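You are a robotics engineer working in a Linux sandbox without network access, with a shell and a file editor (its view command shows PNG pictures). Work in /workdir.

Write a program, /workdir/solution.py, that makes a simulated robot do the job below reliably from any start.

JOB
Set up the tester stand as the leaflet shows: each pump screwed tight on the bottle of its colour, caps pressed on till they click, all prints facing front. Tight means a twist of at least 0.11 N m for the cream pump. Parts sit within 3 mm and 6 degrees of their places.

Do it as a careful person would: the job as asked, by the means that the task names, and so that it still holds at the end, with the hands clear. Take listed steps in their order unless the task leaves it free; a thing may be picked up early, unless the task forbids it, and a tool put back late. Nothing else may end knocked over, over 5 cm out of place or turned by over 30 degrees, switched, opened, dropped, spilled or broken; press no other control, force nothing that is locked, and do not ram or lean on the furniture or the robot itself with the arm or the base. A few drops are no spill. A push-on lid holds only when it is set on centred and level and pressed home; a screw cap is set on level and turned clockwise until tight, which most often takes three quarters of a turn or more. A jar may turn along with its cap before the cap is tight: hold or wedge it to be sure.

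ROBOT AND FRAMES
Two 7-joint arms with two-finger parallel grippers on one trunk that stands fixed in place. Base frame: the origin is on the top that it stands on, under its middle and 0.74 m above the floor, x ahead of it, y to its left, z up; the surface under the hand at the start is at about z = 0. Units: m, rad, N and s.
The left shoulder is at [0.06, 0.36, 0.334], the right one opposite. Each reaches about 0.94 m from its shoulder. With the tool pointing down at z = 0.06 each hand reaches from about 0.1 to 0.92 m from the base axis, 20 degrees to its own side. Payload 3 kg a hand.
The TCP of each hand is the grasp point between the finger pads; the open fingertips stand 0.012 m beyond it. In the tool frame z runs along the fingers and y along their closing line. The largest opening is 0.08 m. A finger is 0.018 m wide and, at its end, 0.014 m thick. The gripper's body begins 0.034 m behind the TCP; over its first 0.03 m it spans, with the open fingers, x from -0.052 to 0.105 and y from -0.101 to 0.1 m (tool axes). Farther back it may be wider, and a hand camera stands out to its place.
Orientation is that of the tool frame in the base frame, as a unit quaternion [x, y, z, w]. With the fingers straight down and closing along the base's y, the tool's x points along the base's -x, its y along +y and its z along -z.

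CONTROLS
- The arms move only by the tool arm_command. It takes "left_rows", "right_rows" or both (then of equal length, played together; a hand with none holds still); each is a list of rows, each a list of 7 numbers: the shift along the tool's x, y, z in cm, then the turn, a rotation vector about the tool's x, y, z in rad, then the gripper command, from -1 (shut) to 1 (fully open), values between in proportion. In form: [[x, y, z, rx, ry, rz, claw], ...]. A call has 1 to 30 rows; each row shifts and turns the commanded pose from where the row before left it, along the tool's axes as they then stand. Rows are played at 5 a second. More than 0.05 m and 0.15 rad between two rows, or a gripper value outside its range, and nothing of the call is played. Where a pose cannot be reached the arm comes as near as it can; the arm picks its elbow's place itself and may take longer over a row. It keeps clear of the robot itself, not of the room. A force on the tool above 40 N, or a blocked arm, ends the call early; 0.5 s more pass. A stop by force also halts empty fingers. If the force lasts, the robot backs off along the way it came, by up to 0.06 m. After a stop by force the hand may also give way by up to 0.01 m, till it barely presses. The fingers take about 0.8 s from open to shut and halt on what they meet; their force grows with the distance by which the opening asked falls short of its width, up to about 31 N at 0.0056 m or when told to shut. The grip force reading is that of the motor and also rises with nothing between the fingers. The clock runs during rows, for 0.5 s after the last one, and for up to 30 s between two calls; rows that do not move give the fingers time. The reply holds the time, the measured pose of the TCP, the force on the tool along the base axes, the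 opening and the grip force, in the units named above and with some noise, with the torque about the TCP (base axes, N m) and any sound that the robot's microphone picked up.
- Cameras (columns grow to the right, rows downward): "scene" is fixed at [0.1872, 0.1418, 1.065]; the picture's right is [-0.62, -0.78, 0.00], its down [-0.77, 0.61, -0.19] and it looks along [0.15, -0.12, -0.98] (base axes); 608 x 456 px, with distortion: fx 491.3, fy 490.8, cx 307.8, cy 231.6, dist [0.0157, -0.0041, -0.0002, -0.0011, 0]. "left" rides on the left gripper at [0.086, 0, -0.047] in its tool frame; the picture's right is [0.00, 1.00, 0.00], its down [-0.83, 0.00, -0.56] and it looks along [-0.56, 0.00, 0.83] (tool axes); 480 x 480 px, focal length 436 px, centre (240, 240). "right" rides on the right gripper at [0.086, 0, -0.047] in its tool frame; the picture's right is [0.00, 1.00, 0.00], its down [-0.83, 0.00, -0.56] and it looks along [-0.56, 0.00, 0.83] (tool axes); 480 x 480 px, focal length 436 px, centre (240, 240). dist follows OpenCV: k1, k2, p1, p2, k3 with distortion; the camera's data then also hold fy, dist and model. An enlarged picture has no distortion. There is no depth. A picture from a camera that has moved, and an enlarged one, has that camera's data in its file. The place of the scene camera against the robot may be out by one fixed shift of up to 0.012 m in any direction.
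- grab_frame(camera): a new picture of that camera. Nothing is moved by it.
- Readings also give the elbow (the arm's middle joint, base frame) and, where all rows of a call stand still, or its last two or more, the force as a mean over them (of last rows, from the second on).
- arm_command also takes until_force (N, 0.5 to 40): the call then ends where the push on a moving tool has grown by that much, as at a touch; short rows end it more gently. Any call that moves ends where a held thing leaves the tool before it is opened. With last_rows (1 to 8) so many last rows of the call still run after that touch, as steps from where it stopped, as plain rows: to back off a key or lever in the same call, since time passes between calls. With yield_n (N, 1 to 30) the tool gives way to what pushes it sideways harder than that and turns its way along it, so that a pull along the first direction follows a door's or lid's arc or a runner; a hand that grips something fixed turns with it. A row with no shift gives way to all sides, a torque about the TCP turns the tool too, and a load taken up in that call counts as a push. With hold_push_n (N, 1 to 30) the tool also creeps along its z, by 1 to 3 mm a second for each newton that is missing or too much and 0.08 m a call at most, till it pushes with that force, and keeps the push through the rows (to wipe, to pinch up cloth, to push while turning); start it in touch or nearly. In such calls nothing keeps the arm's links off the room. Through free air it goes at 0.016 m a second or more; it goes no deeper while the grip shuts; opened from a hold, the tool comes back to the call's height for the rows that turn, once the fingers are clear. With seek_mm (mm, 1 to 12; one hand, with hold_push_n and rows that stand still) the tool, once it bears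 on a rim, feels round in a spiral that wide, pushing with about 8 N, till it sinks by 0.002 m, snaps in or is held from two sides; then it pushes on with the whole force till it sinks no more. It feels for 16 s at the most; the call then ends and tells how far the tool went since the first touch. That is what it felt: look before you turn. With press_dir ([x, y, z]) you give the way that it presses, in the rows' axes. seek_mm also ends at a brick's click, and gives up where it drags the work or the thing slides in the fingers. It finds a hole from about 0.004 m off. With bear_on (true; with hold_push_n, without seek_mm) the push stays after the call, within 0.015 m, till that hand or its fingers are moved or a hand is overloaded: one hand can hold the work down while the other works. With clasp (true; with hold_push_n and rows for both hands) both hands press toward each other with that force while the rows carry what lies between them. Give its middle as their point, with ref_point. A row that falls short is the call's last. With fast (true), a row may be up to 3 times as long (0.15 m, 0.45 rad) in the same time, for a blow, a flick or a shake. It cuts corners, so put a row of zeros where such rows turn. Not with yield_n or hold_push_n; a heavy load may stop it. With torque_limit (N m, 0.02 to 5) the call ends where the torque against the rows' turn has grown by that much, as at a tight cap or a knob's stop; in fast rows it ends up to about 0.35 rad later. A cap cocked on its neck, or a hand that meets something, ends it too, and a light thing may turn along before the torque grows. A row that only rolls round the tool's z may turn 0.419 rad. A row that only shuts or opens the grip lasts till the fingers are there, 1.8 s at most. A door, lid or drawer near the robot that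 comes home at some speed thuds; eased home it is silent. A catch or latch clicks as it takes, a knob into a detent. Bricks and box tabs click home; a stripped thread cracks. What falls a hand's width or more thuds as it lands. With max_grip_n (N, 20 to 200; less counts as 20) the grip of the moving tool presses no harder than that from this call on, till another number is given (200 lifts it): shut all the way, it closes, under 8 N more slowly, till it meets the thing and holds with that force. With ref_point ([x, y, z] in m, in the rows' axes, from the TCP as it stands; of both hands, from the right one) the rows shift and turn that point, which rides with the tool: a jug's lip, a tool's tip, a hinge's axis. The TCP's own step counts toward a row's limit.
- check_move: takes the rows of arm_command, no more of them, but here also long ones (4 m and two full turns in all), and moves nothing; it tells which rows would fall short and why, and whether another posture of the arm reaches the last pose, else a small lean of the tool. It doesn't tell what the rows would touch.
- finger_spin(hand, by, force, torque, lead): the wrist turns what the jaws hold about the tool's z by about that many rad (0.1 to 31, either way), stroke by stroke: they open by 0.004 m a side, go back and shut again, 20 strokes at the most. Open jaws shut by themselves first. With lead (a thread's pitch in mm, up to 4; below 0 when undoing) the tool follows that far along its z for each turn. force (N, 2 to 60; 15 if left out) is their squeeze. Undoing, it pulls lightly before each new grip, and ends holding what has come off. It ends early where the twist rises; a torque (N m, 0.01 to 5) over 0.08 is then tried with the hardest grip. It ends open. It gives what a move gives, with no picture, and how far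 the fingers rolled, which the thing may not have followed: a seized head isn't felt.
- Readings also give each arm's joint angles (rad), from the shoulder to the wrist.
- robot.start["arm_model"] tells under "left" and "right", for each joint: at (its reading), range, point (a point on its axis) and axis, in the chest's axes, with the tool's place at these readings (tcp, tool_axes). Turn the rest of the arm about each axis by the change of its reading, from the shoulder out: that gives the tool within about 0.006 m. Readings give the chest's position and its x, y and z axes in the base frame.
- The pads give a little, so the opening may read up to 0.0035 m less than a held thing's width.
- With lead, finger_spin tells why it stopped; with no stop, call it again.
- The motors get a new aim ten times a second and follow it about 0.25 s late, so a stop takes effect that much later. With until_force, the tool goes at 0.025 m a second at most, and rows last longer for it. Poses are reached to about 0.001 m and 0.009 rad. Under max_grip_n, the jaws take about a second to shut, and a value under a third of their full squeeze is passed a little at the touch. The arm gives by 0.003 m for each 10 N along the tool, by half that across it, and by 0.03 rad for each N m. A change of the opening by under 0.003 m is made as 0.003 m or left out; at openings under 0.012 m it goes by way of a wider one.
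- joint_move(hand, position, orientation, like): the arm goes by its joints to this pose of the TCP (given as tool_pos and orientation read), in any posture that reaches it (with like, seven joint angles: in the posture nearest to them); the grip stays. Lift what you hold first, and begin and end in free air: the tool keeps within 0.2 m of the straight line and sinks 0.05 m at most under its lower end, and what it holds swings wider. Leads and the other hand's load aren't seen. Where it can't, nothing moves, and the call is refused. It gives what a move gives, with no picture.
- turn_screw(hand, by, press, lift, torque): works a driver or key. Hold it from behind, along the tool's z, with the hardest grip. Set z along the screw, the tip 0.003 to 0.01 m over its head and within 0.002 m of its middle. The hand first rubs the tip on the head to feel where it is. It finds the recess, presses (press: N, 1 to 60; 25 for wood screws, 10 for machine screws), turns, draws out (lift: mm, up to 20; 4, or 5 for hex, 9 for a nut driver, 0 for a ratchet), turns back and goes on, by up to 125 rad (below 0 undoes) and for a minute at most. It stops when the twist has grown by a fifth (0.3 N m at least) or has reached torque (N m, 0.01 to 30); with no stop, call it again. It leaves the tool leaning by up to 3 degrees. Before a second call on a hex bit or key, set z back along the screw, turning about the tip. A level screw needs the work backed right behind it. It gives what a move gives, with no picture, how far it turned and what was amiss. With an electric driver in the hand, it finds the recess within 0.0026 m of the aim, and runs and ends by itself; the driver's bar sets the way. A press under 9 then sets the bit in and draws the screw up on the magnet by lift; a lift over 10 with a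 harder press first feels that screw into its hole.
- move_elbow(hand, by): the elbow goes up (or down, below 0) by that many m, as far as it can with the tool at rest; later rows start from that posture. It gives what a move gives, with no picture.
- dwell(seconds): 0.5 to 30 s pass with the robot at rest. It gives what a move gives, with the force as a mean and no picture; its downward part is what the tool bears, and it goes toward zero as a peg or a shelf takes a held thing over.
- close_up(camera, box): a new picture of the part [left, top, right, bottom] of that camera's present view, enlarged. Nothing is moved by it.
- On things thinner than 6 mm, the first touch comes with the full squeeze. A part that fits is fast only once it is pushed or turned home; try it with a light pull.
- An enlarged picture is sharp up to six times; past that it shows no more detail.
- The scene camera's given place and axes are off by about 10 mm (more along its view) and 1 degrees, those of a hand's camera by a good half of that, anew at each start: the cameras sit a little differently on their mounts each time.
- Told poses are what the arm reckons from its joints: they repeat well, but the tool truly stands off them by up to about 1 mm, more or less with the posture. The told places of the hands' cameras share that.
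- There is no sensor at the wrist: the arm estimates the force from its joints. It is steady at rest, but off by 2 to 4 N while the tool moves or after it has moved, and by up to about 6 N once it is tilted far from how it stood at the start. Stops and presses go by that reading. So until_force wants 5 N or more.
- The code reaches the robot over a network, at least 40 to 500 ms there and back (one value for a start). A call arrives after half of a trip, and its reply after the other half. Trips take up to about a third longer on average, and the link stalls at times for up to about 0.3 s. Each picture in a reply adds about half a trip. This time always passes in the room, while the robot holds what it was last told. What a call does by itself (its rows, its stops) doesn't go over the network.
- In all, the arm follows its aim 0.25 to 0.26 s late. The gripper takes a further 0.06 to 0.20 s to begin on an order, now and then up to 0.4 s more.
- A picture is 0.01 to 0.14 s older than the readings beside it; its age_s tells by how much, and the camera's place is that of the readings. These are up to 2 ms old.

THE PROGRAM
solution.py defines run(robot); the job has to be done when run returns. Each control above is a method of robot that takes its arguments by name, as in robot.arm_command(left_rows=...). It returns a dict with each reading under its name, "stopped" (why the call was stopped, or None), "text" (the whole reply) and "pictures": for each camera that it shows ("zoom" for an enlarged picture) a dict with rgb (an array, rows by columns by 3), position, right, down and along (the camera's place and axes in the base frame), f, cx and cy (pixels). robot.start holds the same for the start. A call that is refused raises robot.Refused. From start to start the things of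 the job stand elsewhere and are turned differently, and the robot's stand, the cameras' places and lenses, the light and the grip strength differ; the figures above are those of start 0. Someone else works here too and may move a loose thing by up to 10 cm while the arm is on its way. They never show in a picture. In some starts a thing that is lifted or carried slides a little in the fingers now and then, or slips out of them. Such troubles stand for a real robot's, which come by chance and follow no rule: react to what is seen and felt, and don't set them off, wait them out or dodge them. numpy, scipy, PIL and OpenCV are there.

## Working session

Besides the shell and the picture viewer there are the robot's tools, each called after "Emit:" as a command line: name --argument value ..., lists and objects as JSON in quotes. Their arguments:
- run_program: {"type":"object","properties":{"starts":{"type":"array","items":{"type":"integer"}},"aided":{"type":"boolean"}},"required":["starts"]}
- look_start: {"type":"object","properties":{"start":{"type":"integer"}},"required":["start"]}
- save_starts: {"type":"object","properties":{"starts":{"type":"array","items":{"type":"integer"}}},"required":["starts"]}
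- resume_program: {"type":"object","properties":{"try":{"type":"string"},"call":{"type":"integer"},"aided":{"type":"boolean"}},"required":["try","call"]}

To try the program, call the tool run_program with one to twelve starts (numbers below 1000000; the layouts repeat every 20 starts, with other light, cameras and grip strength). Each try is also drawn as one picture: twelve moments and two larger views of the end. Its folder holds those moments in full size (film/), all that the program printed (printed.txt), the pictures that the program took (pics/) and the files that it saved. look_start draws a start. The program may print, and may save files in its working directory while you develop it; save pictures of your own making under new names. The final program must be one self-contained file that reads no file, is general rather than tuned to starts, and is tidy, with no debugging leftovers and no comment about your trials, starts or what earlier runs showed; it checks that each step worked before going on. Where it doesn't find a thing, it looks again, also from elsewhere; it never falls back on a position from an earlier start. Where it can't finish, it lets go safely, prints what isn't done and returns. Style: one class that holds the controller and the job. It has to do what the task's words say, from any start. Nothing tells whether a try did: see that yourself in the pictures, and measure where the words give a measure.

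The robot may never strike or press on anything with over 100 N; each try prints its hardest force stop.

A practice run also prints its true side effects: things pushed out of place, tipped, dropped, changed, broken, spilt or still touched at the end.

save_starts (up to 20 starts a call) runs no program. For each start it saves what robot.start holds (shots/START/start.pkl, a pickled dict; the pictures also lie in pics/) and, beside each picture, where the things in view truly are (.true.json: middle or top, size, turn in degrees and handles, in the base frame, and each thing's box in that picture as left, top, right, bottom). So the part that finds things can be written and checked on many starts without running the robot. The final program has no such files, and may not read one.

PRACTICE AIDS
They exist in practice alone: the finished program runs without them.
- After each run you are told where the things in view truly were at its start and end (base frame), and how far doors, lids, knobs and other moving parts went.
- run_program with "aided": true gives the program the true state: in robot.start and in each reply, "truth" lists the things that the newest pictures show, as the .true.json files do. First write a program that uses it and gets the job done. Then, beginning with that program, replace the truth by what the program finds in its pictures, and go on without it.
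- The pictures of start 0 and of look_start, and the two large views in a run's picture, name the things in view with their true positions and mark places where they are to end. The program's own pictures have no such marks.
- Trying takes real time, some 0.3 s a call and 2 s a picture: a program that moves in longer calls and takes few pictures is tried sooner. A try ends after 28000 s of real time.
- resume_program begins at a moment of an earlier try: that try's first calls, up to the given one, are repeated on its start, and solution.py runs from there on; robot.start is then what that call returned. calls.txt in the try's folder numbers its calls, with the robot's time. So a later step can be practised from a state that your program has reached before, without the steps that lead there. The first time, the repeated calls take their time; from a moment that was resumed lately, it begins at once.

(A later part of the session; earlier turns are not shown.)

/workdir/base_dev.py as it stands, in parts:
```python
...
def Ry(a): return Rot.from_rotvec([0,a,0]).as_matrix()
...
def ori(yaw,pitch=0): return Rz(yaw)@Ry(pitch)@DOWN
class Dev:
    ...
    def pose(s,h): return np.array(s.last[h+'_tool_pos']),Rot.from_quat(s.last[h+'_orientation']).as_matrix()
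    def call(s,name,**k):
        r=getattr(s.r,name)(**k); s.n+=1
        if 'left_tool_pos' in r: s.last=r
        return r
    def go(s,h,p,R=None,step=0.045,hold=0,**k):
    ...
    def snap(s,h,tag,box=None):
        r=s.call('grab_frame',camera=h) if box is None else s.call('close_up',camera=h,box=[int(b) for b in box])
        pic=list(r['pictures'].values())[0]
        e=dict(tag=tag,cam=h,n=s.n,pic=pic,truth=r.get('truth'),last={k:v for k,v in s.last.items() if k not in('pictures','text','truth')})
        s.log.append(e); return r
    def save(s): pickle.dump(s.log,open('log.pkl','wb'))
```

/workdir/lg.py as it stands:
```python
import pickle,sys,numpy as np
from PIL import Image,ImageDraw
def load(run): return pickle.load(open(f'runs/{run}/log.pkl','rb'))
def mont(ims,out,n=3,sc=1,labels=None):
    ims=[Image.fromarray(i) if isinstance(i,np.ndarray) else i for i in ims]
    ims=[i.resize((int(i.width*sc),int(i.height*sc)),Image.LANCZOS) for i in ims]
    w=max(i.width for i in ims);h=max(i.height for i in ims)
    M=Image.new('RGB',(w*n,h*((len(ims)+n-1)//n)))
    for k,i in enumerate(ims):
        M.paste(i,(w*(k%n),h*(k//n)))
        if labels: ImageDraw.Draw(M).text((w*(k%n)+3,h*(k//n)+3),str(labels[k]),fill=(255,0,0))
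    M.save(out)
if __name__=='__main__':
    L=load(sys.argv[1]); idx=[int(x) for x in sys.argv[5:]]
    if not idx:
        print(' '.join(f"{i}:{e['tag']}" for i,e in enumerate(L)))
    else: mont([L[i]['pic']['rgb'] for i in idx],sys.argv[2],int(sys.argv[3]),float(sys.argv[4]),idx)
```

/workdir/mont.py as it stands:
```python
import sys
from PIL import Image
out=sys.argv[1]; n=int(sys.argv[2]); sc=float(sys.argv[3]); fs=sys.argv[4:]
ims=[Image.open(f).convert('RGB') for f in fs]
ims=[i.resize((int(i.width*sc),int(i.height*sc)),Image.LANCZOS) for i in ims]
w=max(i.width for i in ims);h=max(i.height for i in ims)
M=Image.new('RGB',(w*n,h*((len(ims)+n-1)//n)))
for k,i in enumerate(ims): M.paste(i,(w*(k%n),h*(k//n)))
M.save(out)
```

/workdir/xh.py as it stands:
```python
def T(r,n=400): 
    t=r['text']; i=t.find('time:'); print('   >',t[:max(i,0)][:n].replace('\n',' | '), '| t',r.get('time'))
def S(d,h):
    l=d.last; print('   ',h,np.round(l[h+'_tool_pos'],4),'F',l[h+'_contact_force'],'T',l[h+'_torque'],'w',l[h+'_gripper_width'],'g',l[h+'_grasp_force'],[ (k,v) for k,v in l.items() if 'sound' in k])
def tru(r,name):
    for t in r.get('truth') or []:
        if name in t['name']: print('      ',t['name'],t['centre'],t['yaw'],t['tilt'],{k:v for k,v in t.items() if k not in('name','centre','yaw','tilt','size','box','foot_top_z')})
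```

Emit:
resume_program --try "006_start0" --call 30 --aided true

```text
start 0: the program ran to its end; ended at 308 s after 32 calls; force stops 0; side effects: ts bottle0 is still touched; picture: runs/009_start0/film.png
truly, at the start (base frame, m): hand cream bottle middle [0.435, 0.359, 0.048], turned -31.0 degrees; hand cream bottle middle [0.445, 0.474, 0.048], turned -103.0 degrees; hand cream bottle middle [0.31, 0.375, 0.048], turned -45.0 degrees; poster card middle [0.547, 0.353, 0.098], turned -96.0 degrees; price block middle [0.153, 0.182, 0.013], turned -5.0 degrees; cream pump middle [0.462, -0.121, 0.064], turned -111.0 degrees; dust cap middle [0.177, -0.104, 0.015], turned -109.0 degrees; cream pump middle [0.5, -0.018, 0.064], turned -111.0 degrees; dust cap middle [0.269, -0.129, 0.015], turned -70.0 degrees; cream pump middle [0.481, -0.07, 0.064], turned -111.0 degrees; dust cap middle [0.251, -0.294, 0.015], turned -144.0 degrees; pump rack middle [0.481, -0.07, 0.037], turned -111.0 degrees; leaflet middle [0.684, 0.1, 0.273], turned -90.0 degrees; card rest middle [0.547, 0.353, 0.016], turned -96.0 degrees
truly, at the end (base frame, m): hand cream bottle middle [0.36, 0.185, 0.06], turned -92.0 degrees; hand cream bottle middle [0.445, 0.474, 0.048], turned -103.0 degrees; hand cream bottle middle [0.31, 0.375, 0.048], turned -45.0 degrees; poster card middle [0.547, 0.353, 0.098], turned -96.0 degrees; price block middle [0.153, 0.182, 0.013], turned -5.0 degrees; cream pump middle [0.36, 0.185, 0.084], turned 69.0 degrees; dust cap middle [0.177, -0.104, 0.015], turned -109.0 degrees; cream pump middle [0.5, -0.018, 0.064], turned -111.0 degrees; cream pump middle [0.481, -0.07, 0.064], turned -111.0 degrees; card rest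 middle [0.547, 0.353, 0.016], turned -96.0 degrees; pump rack middle [0.481, -0.07, 0.037], turned -111.0 degrees; leaflet middle [0.684, 0.1, 0.273], turned -90.0 degrees
.06, -89.0), ('m pump', 0.085, 88.0)] [-0.07, 0.36, 0.02]
by 1 torque 0.1
  >>  | fingers rolled: 0.035 | strokes: 2 | stopped: the twist at the wrist rose to the torque asked for | t 151.9
     hand yaw -0.150 q7 1.126 [0.3603 0.1848 0.107 ] [('bottle', 0.06, -88.0), ('m pump', 0.084, 73.0)] [0.04, 0.18, -0.01]
by 1 torque 0.14
  >>  | fingers rolled: 0.035 | strokes: 2 | stopped: the twist at the wrist rose to the torque asked for | t 165.1
     hand yaw -0.283 q7 1.255 [0.3597 0.1852 0.1069] [('bottle', 0.059, -89.0), ('m pump', 0.084, 73.0)] [-0.04, 0.28, 0.09]
by 1 torque 0.18
  >>  | fingers rolled: 0.209 | strokes: 2 | stopped: the twist at the wrist rose to the torque asked for | t 178.2
     hand yaw -0.647 q7 1.587 [0.3595 0.1851 0.1068] [('bottle', 0.06, -89.0), ('m pump', 0.084, 72.0)] [-0.12, 0.16, 0.09]
by 1 torque 0.22
  >>  | fingers rolled: 0.349 | strokes: 2 | stopped: the twist at the wrist rose to the torque asked for | t 198.9
     hand yaw -1.201 q7 2.086 [0.3598 0.1855 0.1072] [('bottle', 0.06, -90.0), ('m pump', 0.084, 71.0)] [-0.14, 0.21, 0.01]
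by 1 torque 0.26
  >>  | fingers rolled: 0.471 | strokes: 2 | stopped: the twist at the wrist rose to the torque asked for | t 220.1
     hand yaw -0.198 q7 1.203 [0.3597 0.1851 0.1068] [('bottle', 0.06, -90.0), ('m pump', 0.084, 72.0)] [-0.02, 0.09, 0.07]
by 1 torque 0.3
  >>  | fingers rolled: 0.995 | strokes: 1 | t 228.3
     hand yaw -1.194 q7 2.077 [0.3598 0.1853 0.1066] [('bottle', 0.06, -91.0), ('m pump', 0.084, 70.0)] [0.03, 0.18, 0.09]
by 1 torque 0.35
  >>  | fingers rolled: 0.995 | strokes: 1 | t 248.3
     hand yaw -1.127 q7 2.068 [0.3597 0.1861 0.1075] [('bottle', 0.06, -91.0), ('m pump', 0.084, 70.0)] [-0.03, 0.14, 0.11]
by 1 torque 0.4
  >>  | fingers rolled: 0.995 | strokes: 1 | t 264.1
     hand yaw -1.063 q7 2.058 [0.3601 0.1847 0.1074] [('bottle', 0.06, -91.0), ('m pump', 0.084, 70.0)] [-0.1, 0.17, 0.12]
by 1 torque 0.5
  >>  | fingers rolled: 0.995 | strokes: 1 | t 278.9
     hand yaw -1.106 q7 2.070 [0.3603 0.1845 0.107 ] [('bottle', 0.06, -91.0), ('m pump', 0.084, 70.0)] [0.01, 0.12, -0.03]
by 1 torque 0.6
  >>  | fingers rolled: 0.995 | strokes: 1 | t 294.1
     hand yaw -1.043 q7 2.047 [0.3607 0.184  0.1066] [('bottle', 0.06, -91.0), ('m pump', 0.084, 70.0)] [-0.06, 0.21, 0.03]
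by 1 torque 0.8
  >>  | fingers rolled: 0.995 | strokes: 1 | t 307.4
     hand yaw -1.079 q7 2.075 [0.3603 0.1843 0.1066] [('bottle', 0.06, -92.0), ('m pump', 0.084, 69.0)] [-0.02, 0.21, 0.05]
```

```bash
cd /workdir
tail -3 runs/008_start0/calls.txt
cat > x2.py <<'EOF'
def st(d,h,tag):
    r=d.call('grab_frame',camera='scene'); tr=[t for t in r['truth'] if abs(t['centre'][0]-.36)<.02 and abs(t['centre'][1]-.185)<.02]
    r=d.snap(h,tag); tr+=[t for t in r['truth'] if abs(t['centre'][0]-.36)<.02 and abs(t['centre'][1]-.185)<.02]
    p,R=d.pose(h); print(tag,'xs %.1f'%((.1-p[1])*1000),p,[(t['name'][-6:],t['centre'],t['tilt']) for t in tr],d.last[h+'_contact_force'])
def run(robot):
    d=Dev(robot); D=np.pi/180; h='right'
    d.call('dwell',seconds=.5); d.claw[h]=-.4
    for yaw in (np.pi/2,-np.pi/2):
        R=Ry(-15*D)@ori(yaw); print(R[:,2])
        d.go(h,[.32,.125,.25],ori(0)); d.go(h,[.2989,.125,.2],R); d.go(h,[.2989,.125,.0416],R,step=.01,until_force=8,hold=1); st(d,h,'down')
        for xs in range(-40,-56,-1):
            r=d.go(h,[.2989,.1-xs/1000,.0416],R,until_force=6,hold=2); st(d,h,'x')
            if r['stopped']: break
        d.go(h,[.2989,.125,.0416],R); d.go(h,[.2989,.125,.2],R)
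    d.save()
EOF
cat base_dev.py xh.py x2.py > solution.py
```

```text
53 147.4 s arm_command
54 148.7 s arm_command
55 148.9 s grab_frame
```

Emit:
resume_program --try "008_start0" --call 54 --aided true

```text
start 0: the program ran to its end; ended at 218 s after 99 calls; force stops 0; side effects: none; picture: runs/010_start0/film.png
truly, at the start (base frame, m): hand cream bottle middle [0.435, 0.359, 0.048], turned -31.0 degrees; hand cream bottle middle [0.445, 0.474, 0.048], turned -103.0 degrees; hand cream bottle middle [0.31, 0.375, 0.048], turned -45.0 degrees; poster card middle [0.547, 0.353, 0.098], turned -96.0 degrees; price block middle [0.153, 0.182, 0.013], turned -5.0 degrees; cream pump middle [0.462, -0.121, 0.064], turned -111.0 degrees; dust cap middle [0.177, -0.104, 0.015], turned -109.0 degrees; cream pump middle [0.5, -0.018, 0.064], turned -111.0 degrees; dust cap middle [0.269, -0.129, 0.015], turned -70.0 degrees; cream pump middle [0.481, -0.07, 0.064], turned -111.0 degrees; dust cap middle [0.251, -0.294, 0.015], turned -144.0 degrees; pump rack middle [0.481, -0.07, 0.037], turned -111.0 degrees; leaflet middle [0.684, 0.1, 0.273], turned -90.0 degrees; card rest middle [0.547, 0.353, 0.016], turned -96.0 degrees
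truly, at the end (base frame, m): hand cream bottle middle [0.36, 0.185, 0.06], turned -90.0 degrees; hand cream bottle middle [0.445, 0.474, 0.048], turned -103.0 degrees; hand cream bottle middle [0.31, 0.375, 0.048], turned -45.0 degrees; poster card middle [0.547, 0.353, 0.098], turned -96.0 degrees; price block middle [0.153, 0.182, 0.013], turned -5.0 degrees; cream pump middle [0.36, 0.185, 0.084], turned 71.0 degrees; dust cap middle [0.177, -0.104, 0.015], turned -109.0 degrees; cream pump middle [0.5, -0.018, 0.064], turned -111.0 degrees; dust cap middle [0.36, 0.185, 0.126], turned -74.0 degrees; cream pump middle [0.481, -0.07, 0.064], turned -111.0 degrees; dust cap middle [0.251, -0.294, 0.015], turned -144.0 degrees; pump rack middle [0.481, -0.07, 0.037], turned -111.0 degrees; card rest middle [0.547, 0.353, 0.016], turned -96.0 degrees; leaflet middle [0.684, 0.1, 0.273], turned -90.0 degrees
 ('m pump', [0.36, 0.185, 0.084], 0), ('st cap', [0.36, 0.185, 0.126], 0)] [2.4, 1.4, 0.3]
short right [0.299 0.149 0.042] 0.1619 0.104 time: 207.4
x xs -25.3 [0.3004 0.1253 0.2017] [('bottle', [0.36, 0.185, 0.06], 0), ('m pump', [0.36, 0.185, 0.084], 0), ('st cap', [0.36, 0.185, 0.126], 0), ('bottle', [0.36, 0.185, 0.06], 0), ('m pump', [0.36, 0.185, 0.084], 0), ('st cap', [0.36, 0.185, 0.126], 0)] [2.4, 1.4, 0.3]
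short right [0.299 0.15  0.042] 0.162 0.104 time: 208.7
x xs -25.3 [0.3004 0.1253 0.2017] [('bottle', [0.36, 0.185, 0.06], 0), ('m pump', [0.36, 0.185, 0.084], 0), ('st cap', [0.36, 0.185, 0.126], 0), ('bottle', [0.36, 0.185, 0.06], 0), ('m pump', [0.36, 0.185, 0.084], 0), ('st cap', [0.36, 0.185, 0.126], 0)] [2.5, 1.4, 0.3]
short right [0.299 0.151 0.042] 0.1622 0.104 time: 210.0
x xs -25.3 [0.3004 0.1253 0.2017] [('bottle', [0.36, 0.185, 0.06], 0), ('m pump', [0.36, 0.185, 0.084], 0), ('st cap', [0.36, 0.185, 0.126], 0), ('bottle', [0.36, 0.185, 0.06], 0), ('m pump', [0.36, 0.185, 0.084], 0), ('st cap', [0.36, 0.185, 0.126], 0)] [2.5, 1.4, 0.3]
short right [0.299 0.152 0.042] 0.1623 0.104 time: 211.4
x xs -25.3 [0.3004 0.1253 0.2017] [('bottle', [0.36, 0.185, 0.06], 0), ('m pump', [0.36, 0.185, 0.084], 0), ('st cap', [0.36, 0.185, 0.126], 0), ('bottle', [0.36, 0.185, 0.06], 0), ('m pump', [0.36, 0.185, 0.084], 0), ('st cap', [0.36, 0.185, 0.126], 0)] [2.4, 1.4, 0.4]
short right [0.299 0.153 0.042] 0.1625 0.104 time: 212.7
x xs -25.3 [0.3004 0.1253 0.2017] [('bottle', [0.36, 0.185, 0.06], 0), ('m pump', [0.36, 0.185, 0.084], 0), ('st cap', [0.36, 0.185, 0.126], 0), ('bottle', [0.36, 0.185, 0.06], 0), ('m pump', [0.36, 0.185, 0.084], 0), ('st cap', [0.36, 0.185, 0.126], 0)] [2.5, 1.4, 0.3]
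short right [0.299 0.154 0.042] 0.1627 0.104 time: 214.1
x xs -25.3 [0.3004 0.1253 0.2017] [('bottle', [0.36, 0.185, 0.06], 0), ('m pump', [0.36, 0.185, 0.084], 0), ('st cap', [0.36, 0.185, 0.126], 0), ('bottle', [0.36, 0.185, 0.06], 0), ('m pump', [0.36, 0.185, 0.084], 0), ('st cap', [0.36, 0.185, 0.126], 0)] [2.5, 1.3, 0.4]
short right [0.299 0.155 0.042] 0.1628 0.104 time: 215.4
x xs -25.3 [0.3004 0.1253 0.2017] [('bottle', [0.36, 0.185, 0.06], 0), ('m pump', [0.36, 0.185, 0.084], 0), ('st cap', [0.36, 0.185, 0.126], 0), ('bottle', [0.36, 0.185, 0.06], 0), ('m pump', [0.36, 0.185, 0.084], 0), ('st cap', [0.36, 0.185, 0.126], 0)] [2.4, 1.3, 0.4]
short right [0.299 0.125 0.042] 0.1601 0.104 time: 216.7
short right [0.299 0.125 0.2  ] 0.0023 0.104 time: 217.6
```

```bash
cd /workdir && sed -e "s/(\x27m pump[^)]*)//g" runs/010_start0/printed.txt | cut -c1-260 | head -32; python lg.py 010_start0 pics/a.png 4 0.8 0 5 9 12
```

```text
[ 0.25881905  0.         -0.96592583]
down xs -25.2 [0.2986 0.1252 0.0416] [('bottle', [0.359, 0.185, 0.06], 0), , ('st cap', [0.359, 0.185, 0.126], 0), ('bottle', [0.359, 0.185, 0.06], 0), , ('st cap', [0.359, 0.185, 0.126], 0)] [3.4, 2.1, 1.0]
x xs -39.9 [0.2997 0.1399 0.0414] [('bottle', [0.359, 0.185, 0.06], 0), , ('st cap', [0.359, 0.185, 0.126], 0), ('bottle', [0.359, 0.185, 0.06], 0), , ('st cap', [0.359, 0.185, 0.126], 0)] [1.5, 0.6, 0.8]
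x xs -40.9 [0.2987 0.1409 0.0413] [('bottle', [0.359, 0.185, 0.06], 0), , ('st cap', [0.359, 0.185, 0.126], 0), ('bottle', [0.359, 0.185, 0.06], 0), , ('st cap', [0.359, 0.185, 0.126], 0)] [1.9, 0.9, 1.1]
x xs -42.3 [0.2986 0.1423 0.0413] [('bottle', [0.359, 0.185, 0.06], 0), , ('st cap', [0.359, 0.185, 0.126], 0), ('bottle', [0.359, 0.185, 0.06], 0), , ('st cap', [0.359, 0.185, 0.126], 0)] [2.1, 1.1, -0.3]
x xs -43.0 [0.2994 0.143  0.0422] [('bottle', [0.359, 0.185, 0.06], 0), ('st cap', [0.359, 0.185, 0.126], 0), ('bottle', [0.359, 0.185, 0.06], 0), ('st cap', [0.359, 0.185, 0.126], 0)] [2.0, 1.8, 0.3]
x xs -43.6 [0.2985 0.1436 0.0412] [('bottle', [0.359, 0.185, 0.06], 0), ('st cap', [0.359, 0.185, 0.126], 0), ('bottle', [0.359, 0.185, 0.06], 0), ('st cap', [0.359, 0.185, 0.126], 0)] [2.5, 1.3, 0.4]
x xs -44.8 [0.2996 0.1448 0.041 ] [('bottle', [0.359, 0.185, 0.06], 0), ('st cap', [0.359, 0.185, 0.126], 0), ('bottle', [0.359, 0.185, 0.06], 0), ('st cap', [0.359, 0.185, 0.126], 0)] [1.6, 1.0, 0.0]
x xs -46.4 [0.2981 0.1464 0.0425] [('bottle', [0.36, 0.186, 0.06], 0), ('st cap', [0.36, 0.186, 0.126], 0), ('bottle', [0.36, 0.186, 0.06], 0), ('st cap', [0.36, 0.186, 0.126], 0)] [2.1, 0.7, 0.8]
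x xs -47.0 [0.2993 0.147  0.042 ] [('bottle', [0.361, 0.186, 0.06], 1), ('st cap', [0.361, 0.188, 0.127], 1), ('bottle', [0.361, 0.186, 0.06], 1), ('st cap', [0.361, 0.188, 0.127], 1)] [2.2, 1.2, 2.1]
x xs -48.3 [0.2988 0.1483 0.0413] [('bottle', [0.361, 0.187, 0.061], 3), ('st cap', [0.361, 0.191, 0.127], 3), ('bottle', [0.361, 0.187, 0.061], 3), ('st cap', [0.361, 0.191, 0.127], 3)] [1.3, 1.1, 1.2]
x xs -48.2 [0.2988 0.1482 0.0414] [('bottle', [0.361, 0.187, 0.06], 3), ('st cap', [0.361, 0.19, 0.127], 3), ('bottle', [0.361, 0.187, 0.06], 3), ('st cap', [0.361, 0.19, 0.127], 3)] [1.5, 0.1, 2.3]
x xs -50.4 [0.2992 0.1504 0.0426] [('bottle', [0.361, 0.188, 0.061], 4), ('st cap', [0.361, 0.193, 0.127], 4), ('bottle', [0.361, 0.188, 0.061], 4), ('st cap', [0.361, 0.193, 0.127], 4)] [-0.1, -6.9, 4.8]
STOP stopped in row 1 (right hand): the force on the tool changed by as much as was asked; the commanded pose now lies on the row's line, as far along as the tool got
x xs -50.6 [0.2988 0.1506 0.0422] [('bottle', [0.361, 0.187, 0.061], 4), ('st cap', [0.361, 0.192, 0.127], 4), ('bottle', [0.361, 0.187, 0.061], 4), ('st cap', [0.361, 0.192, 0.127], 4)] [1.5, 0.6, 1.0]
[ 0.25881905  0.         -0.96592583]
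short right [0.299 0.125 0.2  ] 0.003 0.107 time: 193.1
short right [0.299 0.125 0.042] 0.1601 0.104 time: 193.9
down xs -25.3 [0.3004 0.1253 0.2017] [('bottle', [0.36, 0.185, 0.06], 0), , ('st cap', [0.36, 0.185, 0.126], 0), ('bottle', [0.36, 0.185, 0.06], 0), , ('st cap', [0.36, 0.185, 0.126], 0)] [2.4, 1.3, 0.4]
short right [0.299 0.14  0.042] 0.1608 0.104 time: 195.3
x xs -25.3 [0.3004 0.1253 0.2017] [('bottle', [0.36, 0.185, 0.06], 0), , ('st cap', [0.36, 0.185, 0.126], 0), ('bottle', [0.36, 0.185, 0.06], 0), , ('st cap', [0.36, 0.185, 0.126], 0)] [2.5, 1.4, 0.3]
short right [0.299 0.141 0.042] 0.1609 0.104 time: 196.6
x xs -25.3 [0.3004 0.1253 0.2017] [('bottle', [0.36, 0.185, 0.06], 0), , ('st cap', [0.36, 0.185, 0.126], 0), ('bottle', [0.36, 0.185, 0.06], 0), , ('st cap', [0.36, 0.185, 0.126], 0)] [2.4, 1.3, 0.4]
short right [0.299 0.142 0.042] 0.161 0.104 time: 198.0
x xs -25.3 [0.3004 0.1253 0.2017] [('bottle', [0.36, 0.185, 0.06], 0), , ('st cap', [0.36, 0.185, 0.126], 0), ('bottle', [0.36, 0.185, 0.06], 0), , ('st cap', [0.36, 0.185, 0.126], 0)] [2.4, 1.3, 0.4]
short right [0.299 0.143 0.042] 0.1611 0.104 time: 199.3
x xs -25.3 [0.3004 0.1253 0.2017] [('bottle', [0.36, 0.185, 0.06], 0), , ('st cap', [0.36, 0.185, 0.126], 0), ('bottle', [0.36, 0.185, 0.06], 0), , ('st cap', [0.36, 0.185, 0.126], 0)] [2.4, 1.2, 0.5]
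short right [0.299 0.144 0.042] 0.1612 0.104 time: 200.7
x xs -25.3 [0.3004 0.1253 0.2017] [('bottle', [0.36, 0.185, 0.06], 0), , ('st cap', [0.36, 0.185, 0.126], 0), ('bottle', [0.36, 0.185, 0.06], 0), , ('st cap', [0.36, 0.185, 0.126], 0)] [2.4, 1.3, 0.3]
short right [0.299 0.145 0.042] 0.1613 0.104 time: 202.0
x xs -25.3 [0.3004 0.1253 0.2017] [('bottle', [0.36, 0.185, 0.06], 0), , ('st cap', [0.36, 0.185, 0.126], 0), ('bottle', [0.36, 0.185, 0.06], 0), , ('st cap', [0.36, 0.185, 0.126], 0)] [2.4, 1.3, 0.4]
short right [0.299 0.146 0.042] 0.1614 0.104 time: 203.3
```

View /workdir/runs/010_start0/film.png

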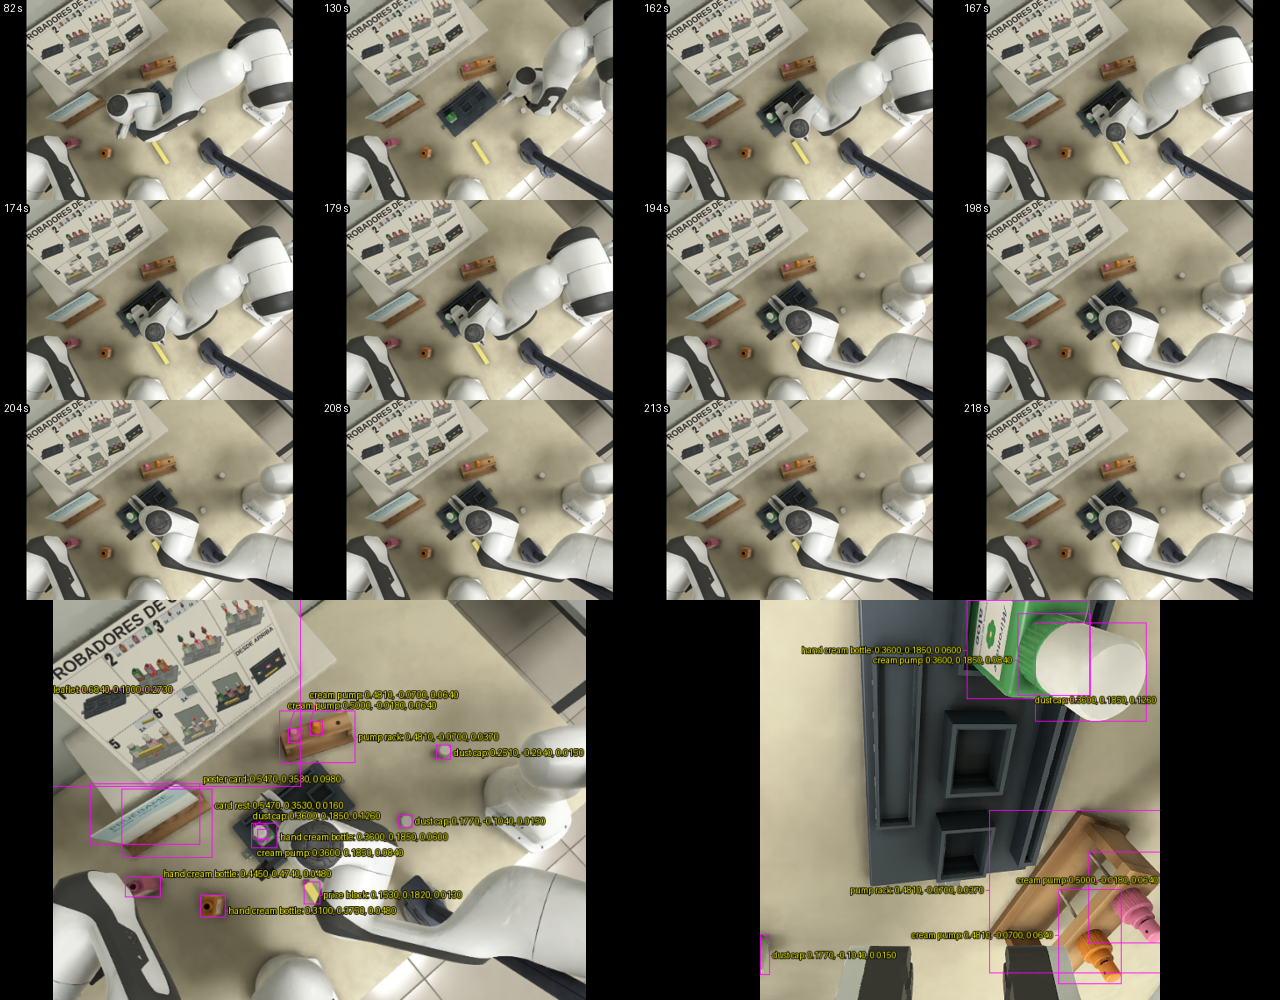

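```bash
cd /workdir
python - <<'EOF'
import pickle,numpy as np
np.set_printoptions(precision=4,suppress=True)
for s in (0,7):
    st=pickle.load(open(f'shots/{s}/start.pkl','rb'))
    m=st['arm_model']['left']
    for k,v in m.items(): print(k,np.array(v))
    print([k for k in st], st['chest axes'])
for s in range(20):
    st=pickle.load(open(f'shots/{s}/start.pkl','rb'))
    print(s,st['left_tool_pos'],st['right_tool_pos'],st['left_orientation'],st['chest position'],st['pictures']['scene']['position'], np.array(st['left_joint angles']))
import lg
L=lg.load('010_start0'); print(L[0]['last'].keys())
EOF
python mont.py pics/a.png 5 0.55 $(for i in $(seq 0 19); do ls shots/$i/pics/*scene.png; done)
```

```text
at [-0.049  -0.1236  0.0133  2.1677  0.0021  1.0975 -0.0365]
range [[-2.8623  2.8623]
 [-1.7279  1.7279]
 [-2.8623  2.8623]
 [ 0.1047  3.0369]
 [-2.8623  2.8623]
 [-0.576   3.1241]
 [-3.6477  2.0769]]
point [[0.06   0.36   0.    ]
 [0.06   0.36   0.    ]
 [0.0211 0.3581 0.3136]
 [0.1029 0.361  0.3238]
 [0.4821 0.3748 0.2222]
 [0.4821 0.3748 0.2222]
 [0.57   0.378  0.1152]]
axis [[ 0.      0.     -1.    ]
 [-0.0491  0.9988  0.    ]
 [ 0.1231  0.0061 -0.9924]
 [-0.0359  0.9994  0.0016]
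 [-0.8895 -0.0327  0.4558]
 [-0.0368  0.9993 -0.0002]
 [-0.0002  0.0002  1.    ]]
slides [False False False False False False False]
tcp [0.57   0.378  0.0152]
tool_axes [[-1.     -0.0003 -0.0002]
 [-0.0003  1.     -0.0002]
 [ 0.0002 -0.0002 -1.    ]]
['stopped', 'text', 'time', 'left_tool_pos', 'left_orientation', 'left_contact_force', 'left_torque', 'left_gripper_width', 'left_grasp_force', 'left_joint angles', 'left_elbow', 'right_tool_pos', 'right_orientation', 'right_contact_force', 'right_torque', 'right_gripper_width', 'right_grasp_force', 'right_joint angles', 'right_elbow', 'chest position', 'chest axes', 'pictures', 'arm_model'] [[1.0, 0.0, 0.0], [0.0, 1.0, 0.0], [0.0, 0.0, 1.0]]
at [ 0.5384  0.374   0.1885  1.5235 -0.0721  1.2512  0.7376]
range [[-2.8623  2.8623]
 [-1.7279  1.7279]
 [-2.8623  2.8623]
 [ 0.1047  3.0369]
 [-2.8623  2.8623]
 [-0.576   3.1241]
 [-3.6477  2.0769]]
point [[ 0.06    0.36    0.    ]
 [ 0.06    0.36    0.    ]
 [ 0.1591  0.3008  0.2942]
 [ 0.2159  0.2488  0.2646]
 [ 0.509  -0.0091  0.222 ]
 [ 0.509  -0.0091  0.222 ]
 [ 0.5742 -0.0682  0.1149]]
axis [[ 0.      0.     -1.    ]
 [ 0.5128  0.8585  0.    ]
 [-0.3136  0.1873 -0.9309]
 [ 0.6535  0.7539 -0.0684]
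 [-0.703   0.6379  0.3144]
 [ 0.672   0.7406 -0.0001]
 [ 0.0003 -0.0001  1.    ]]
slides [False False False False False False False]
tcp [ 0.5742 -0.0682  0.0149]
tool_axes [[-1.     -0.0006  0.0003]
 [-0.0006  1.      0.0001]
 [-0.0003  0.0001 -1.    ]]
['stopped', 'text', 'time', 'left_tool_pos', 'left_orientation', 'left_contact_force', 'left_torque', 'left_gripper_width', 'left_grasp_force', 'left_joint angles', 'left_elbow', 'right_tool_pos', 'right_orientation', 'right_contact_force', 'right_torque', 'right_gripper_width', 'right_grasp_force', 'right_joint angles', 'right_elbow', 'chest position', 'chest axes', 'pictures', 'arm_model'] [[1.0, 0.0004, 0.0], [-0.0004, 1.0, 0.0], [0.0, 0.0, 1.0]]
0 [0.57, 0.3781, 0.3492] [0.4822, -0.0546, 0.2529] [0.0, 1.0, 0.0, 0.0] [0.0002, -0.0, 0.334] [0.1872 0.1418 1.065 ] [-0.049 -0.124  0.014  2.168  0.002  1.098 -0.037]
1 [0.5505, -0.1006, 0.287] [0.3807, -0.4512, 0.2582] [0.0, 1.0, 0.0, -0.001] [0.0001, 0.0001, 0.3341] [ 0.0527 -0.9389  1.1485] [ 0.728  0.419  0.03   1.609 -0.014  1.115  0.763]
2 [0.4299, 0.5082, 0.2584] [0.5573, 0.1026, 0.282] [0.0, 1.0, 0.0, 0.0] [-0.0001, 0.0, 0.3339] [0.0651 0.5386 1.3909] [-0.38  -0.351  0.     2.649  0.     0.843 -0.382]
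3 [0.4981, 0.4719, 0.3388] [0.5575, 0.0481, 0.3218] [0.0, 1.0, 0.0, 0.0] [0.0002, -0.0, 0.334] [-0.1535 -0.3014  0.6566] [-0.244 -0.291 -0.007  2.368 -0.002  1.065 -0.248]
4 [0.5557, -0.0629, 0.3444] [0.3887, -0.479, 0.2975] [0.0, 1.0, 0.0, 0.0] [-0.0, 0.0001, 0.3338] [ 0.6945 -0.7132  0.8165] [ 0.661  0.312  0.052  1.62  -0.016  1.211  0.716]
5 [0.6445, -0.0049, 0.3365] [0.4302, -0.4818, 0.2735] [0.0, 1.0, 0.0, 0.0] [0.0001, 0.0, 0.334] [-0.0623  0.2832  0.8512] [ 0.438  0.449  0.15   1.442 -0.068  1.257  0.597]
6 [0.5517, 0.3837, 0.2562] [0.5305, -0.1786, 0.2783] [0.0, 1.0, 0.0, 0.001] [-0.0, 0.0, 0.334] [0.0277 0.7896 0.6458] [-0.04  -0.068 -0.007  2.36   0.     0.848 -0.049]
7 [0.5742, -0.068, 0.3489] [0.3789, -0.5507, 0.3049] [-0.001, 1.0, 0.0, 0.0] [0.0, 0.0, 0.3339] [ 0.5525 -0.925   1.191 ] [ 0.539  0.374  0.188  1.524 -0.072  1.251  0.738]
8 [0.53, -0.0445, 0.3389] [0.3557, -0.5493, 0.2798] [0.0, 1.0, 0.0, 0.0] [0.0001, -0.0, 0.3339] [ 0.6149 -0.7657  0.7951] [ 0.628  0.215  0.089  1.773 -0.021  1.155  0.724]
9 [0.6016, -0.0253, 0.3526] [0.3801, -0.4943, 0.3141] [-0.001, 1.0, 0.0, 0.0] [0.0, 0.0, 0.334] [ 0.5768 -0.7906  1.1723] [ 0.642  0.353 -0.028  1.538  0.01   1.251  0.614]
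10 [0.5248, 0.4523, 0.3463] [0.6182, -0.1355, 0.3062] [0.0, 1.0, 0.0, -0.001] [-0.0001, 0.0001, 0.334] [0.0649 0.8729 0.66  ] [-0.188 -0.23  -0.007  2.288 -0.002  1.084 -0.194]
11 [0.4202, 0.5514, 0.358] [0.4788, 0.0777, 0.262] [0.0, 1.0, 0.0, 0.0] [-0.0001, -0.0001, 0.334] [-0.133   0.789   0.7803] [-0.497 -0.449  0.009  2.461  0.005  1.129 -0.492]
12 [0.5845, -0.0665, 0.3032] [0.4122, -0.506, 0.3302] [0.0, 1.0, -0.001, 0.001] [0.0002, 0.0002, 0.3341] [ 0.0166 -0.1684  1.0481] [ 0.613  0.417  0.084  1.573 -0.037  1.152  0.705]
13 [0.5259, -0.0134, 0.2593] [0.4115, -0.5032, 0.2565] [0.0, 1.0, 0.0, 0.0] [-0.0001, -0.0002, 0.3341] [ 0.3078 -1.1724  0.9088] [ 0.59   0.222  0.091  1.976 -0.024  0.946  0.693]
14 [0.4843, 0.036, 0.2501] [0.4902, -0.4198, 0.3504] [0.0, 1.0, 0.0, 0.0] [-0.0002, -0.0, 0.3339] [ 0.0938 -0.1031  1.1423] [ 0.578  0.058  0.075  2.222 -0.005  0.86   0.656]
15 [0.597, -0.102, 0.2569] [0.3967, -0.5388, 0.3226] [0.0, 1.0, 0.0, 0.0] [-0.0001, -0.0002, 0.334] [-0.1487  0.2694  0.7367] [ 0.672  0.565  0.049  1.457 -0.03   1.121  0.726]
16 [0.6148, -0.0434, 0.2595] [0.5001, -0.4484, 0.2588] [0.0, 1.0, 0.0, 0.0] [-0.0002, -0.0001, 0.3342] [-0.0406 -0.0081  1.0123] [ 0.572  0.487  0.068  1.578 -0.037  1.079  0.651]
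17 [0.4853, -0.0015, 0.2913] [0.4499, -0.4368, 0.3106] [0.0, 1.0, 0.0, 0.0] [-0.0, -0.0001, 0.3339] [ 0.1261 -0.0213  1.0791] [ 0.607  0.073  0.098  2.087 -0.009  0.981  0.712]
18 [0.5958, -0.0305, 0.2737] [0.4234, -0.5053, 0.3267] [0.0, 1.0, 0.0, 0.0] [0.0, 0.0001, 0.3339] [0.0207 0.2536 0.8453] [ 0.557  0.4    0.086  1.674 -0.038  1.07   0.653]
19 [0.5525, 0.0929, 0.3389] [0.4659, -0.2475, 0.2854] [0.0, 1.0, 0.0, 0.001] [-0.0, 0.0001, 0.334] [-0.0538 -0.0303  1.0135] [ 0.401  0.031  0.096  2.012 -0.005  1.096  0.501]
dict_keys(['stopped', 'time', 'left_tool_pos', 'left_orientation', 'left_contact_force', 'left_torque', 'left_gripper_width', 'left_grasp_force', 'left_joint angles', 'left_elbow', 'right_tool_pos', 'right_orientation', 'right_contact_force', 'right_torque', 'right_gripper_width', 'right_grasp_force', 'right_joint angles', 'right_elbow', "right joints allow a turn about the tool's z of", 'chest position', 'chest axes', 'stops so far'])
```

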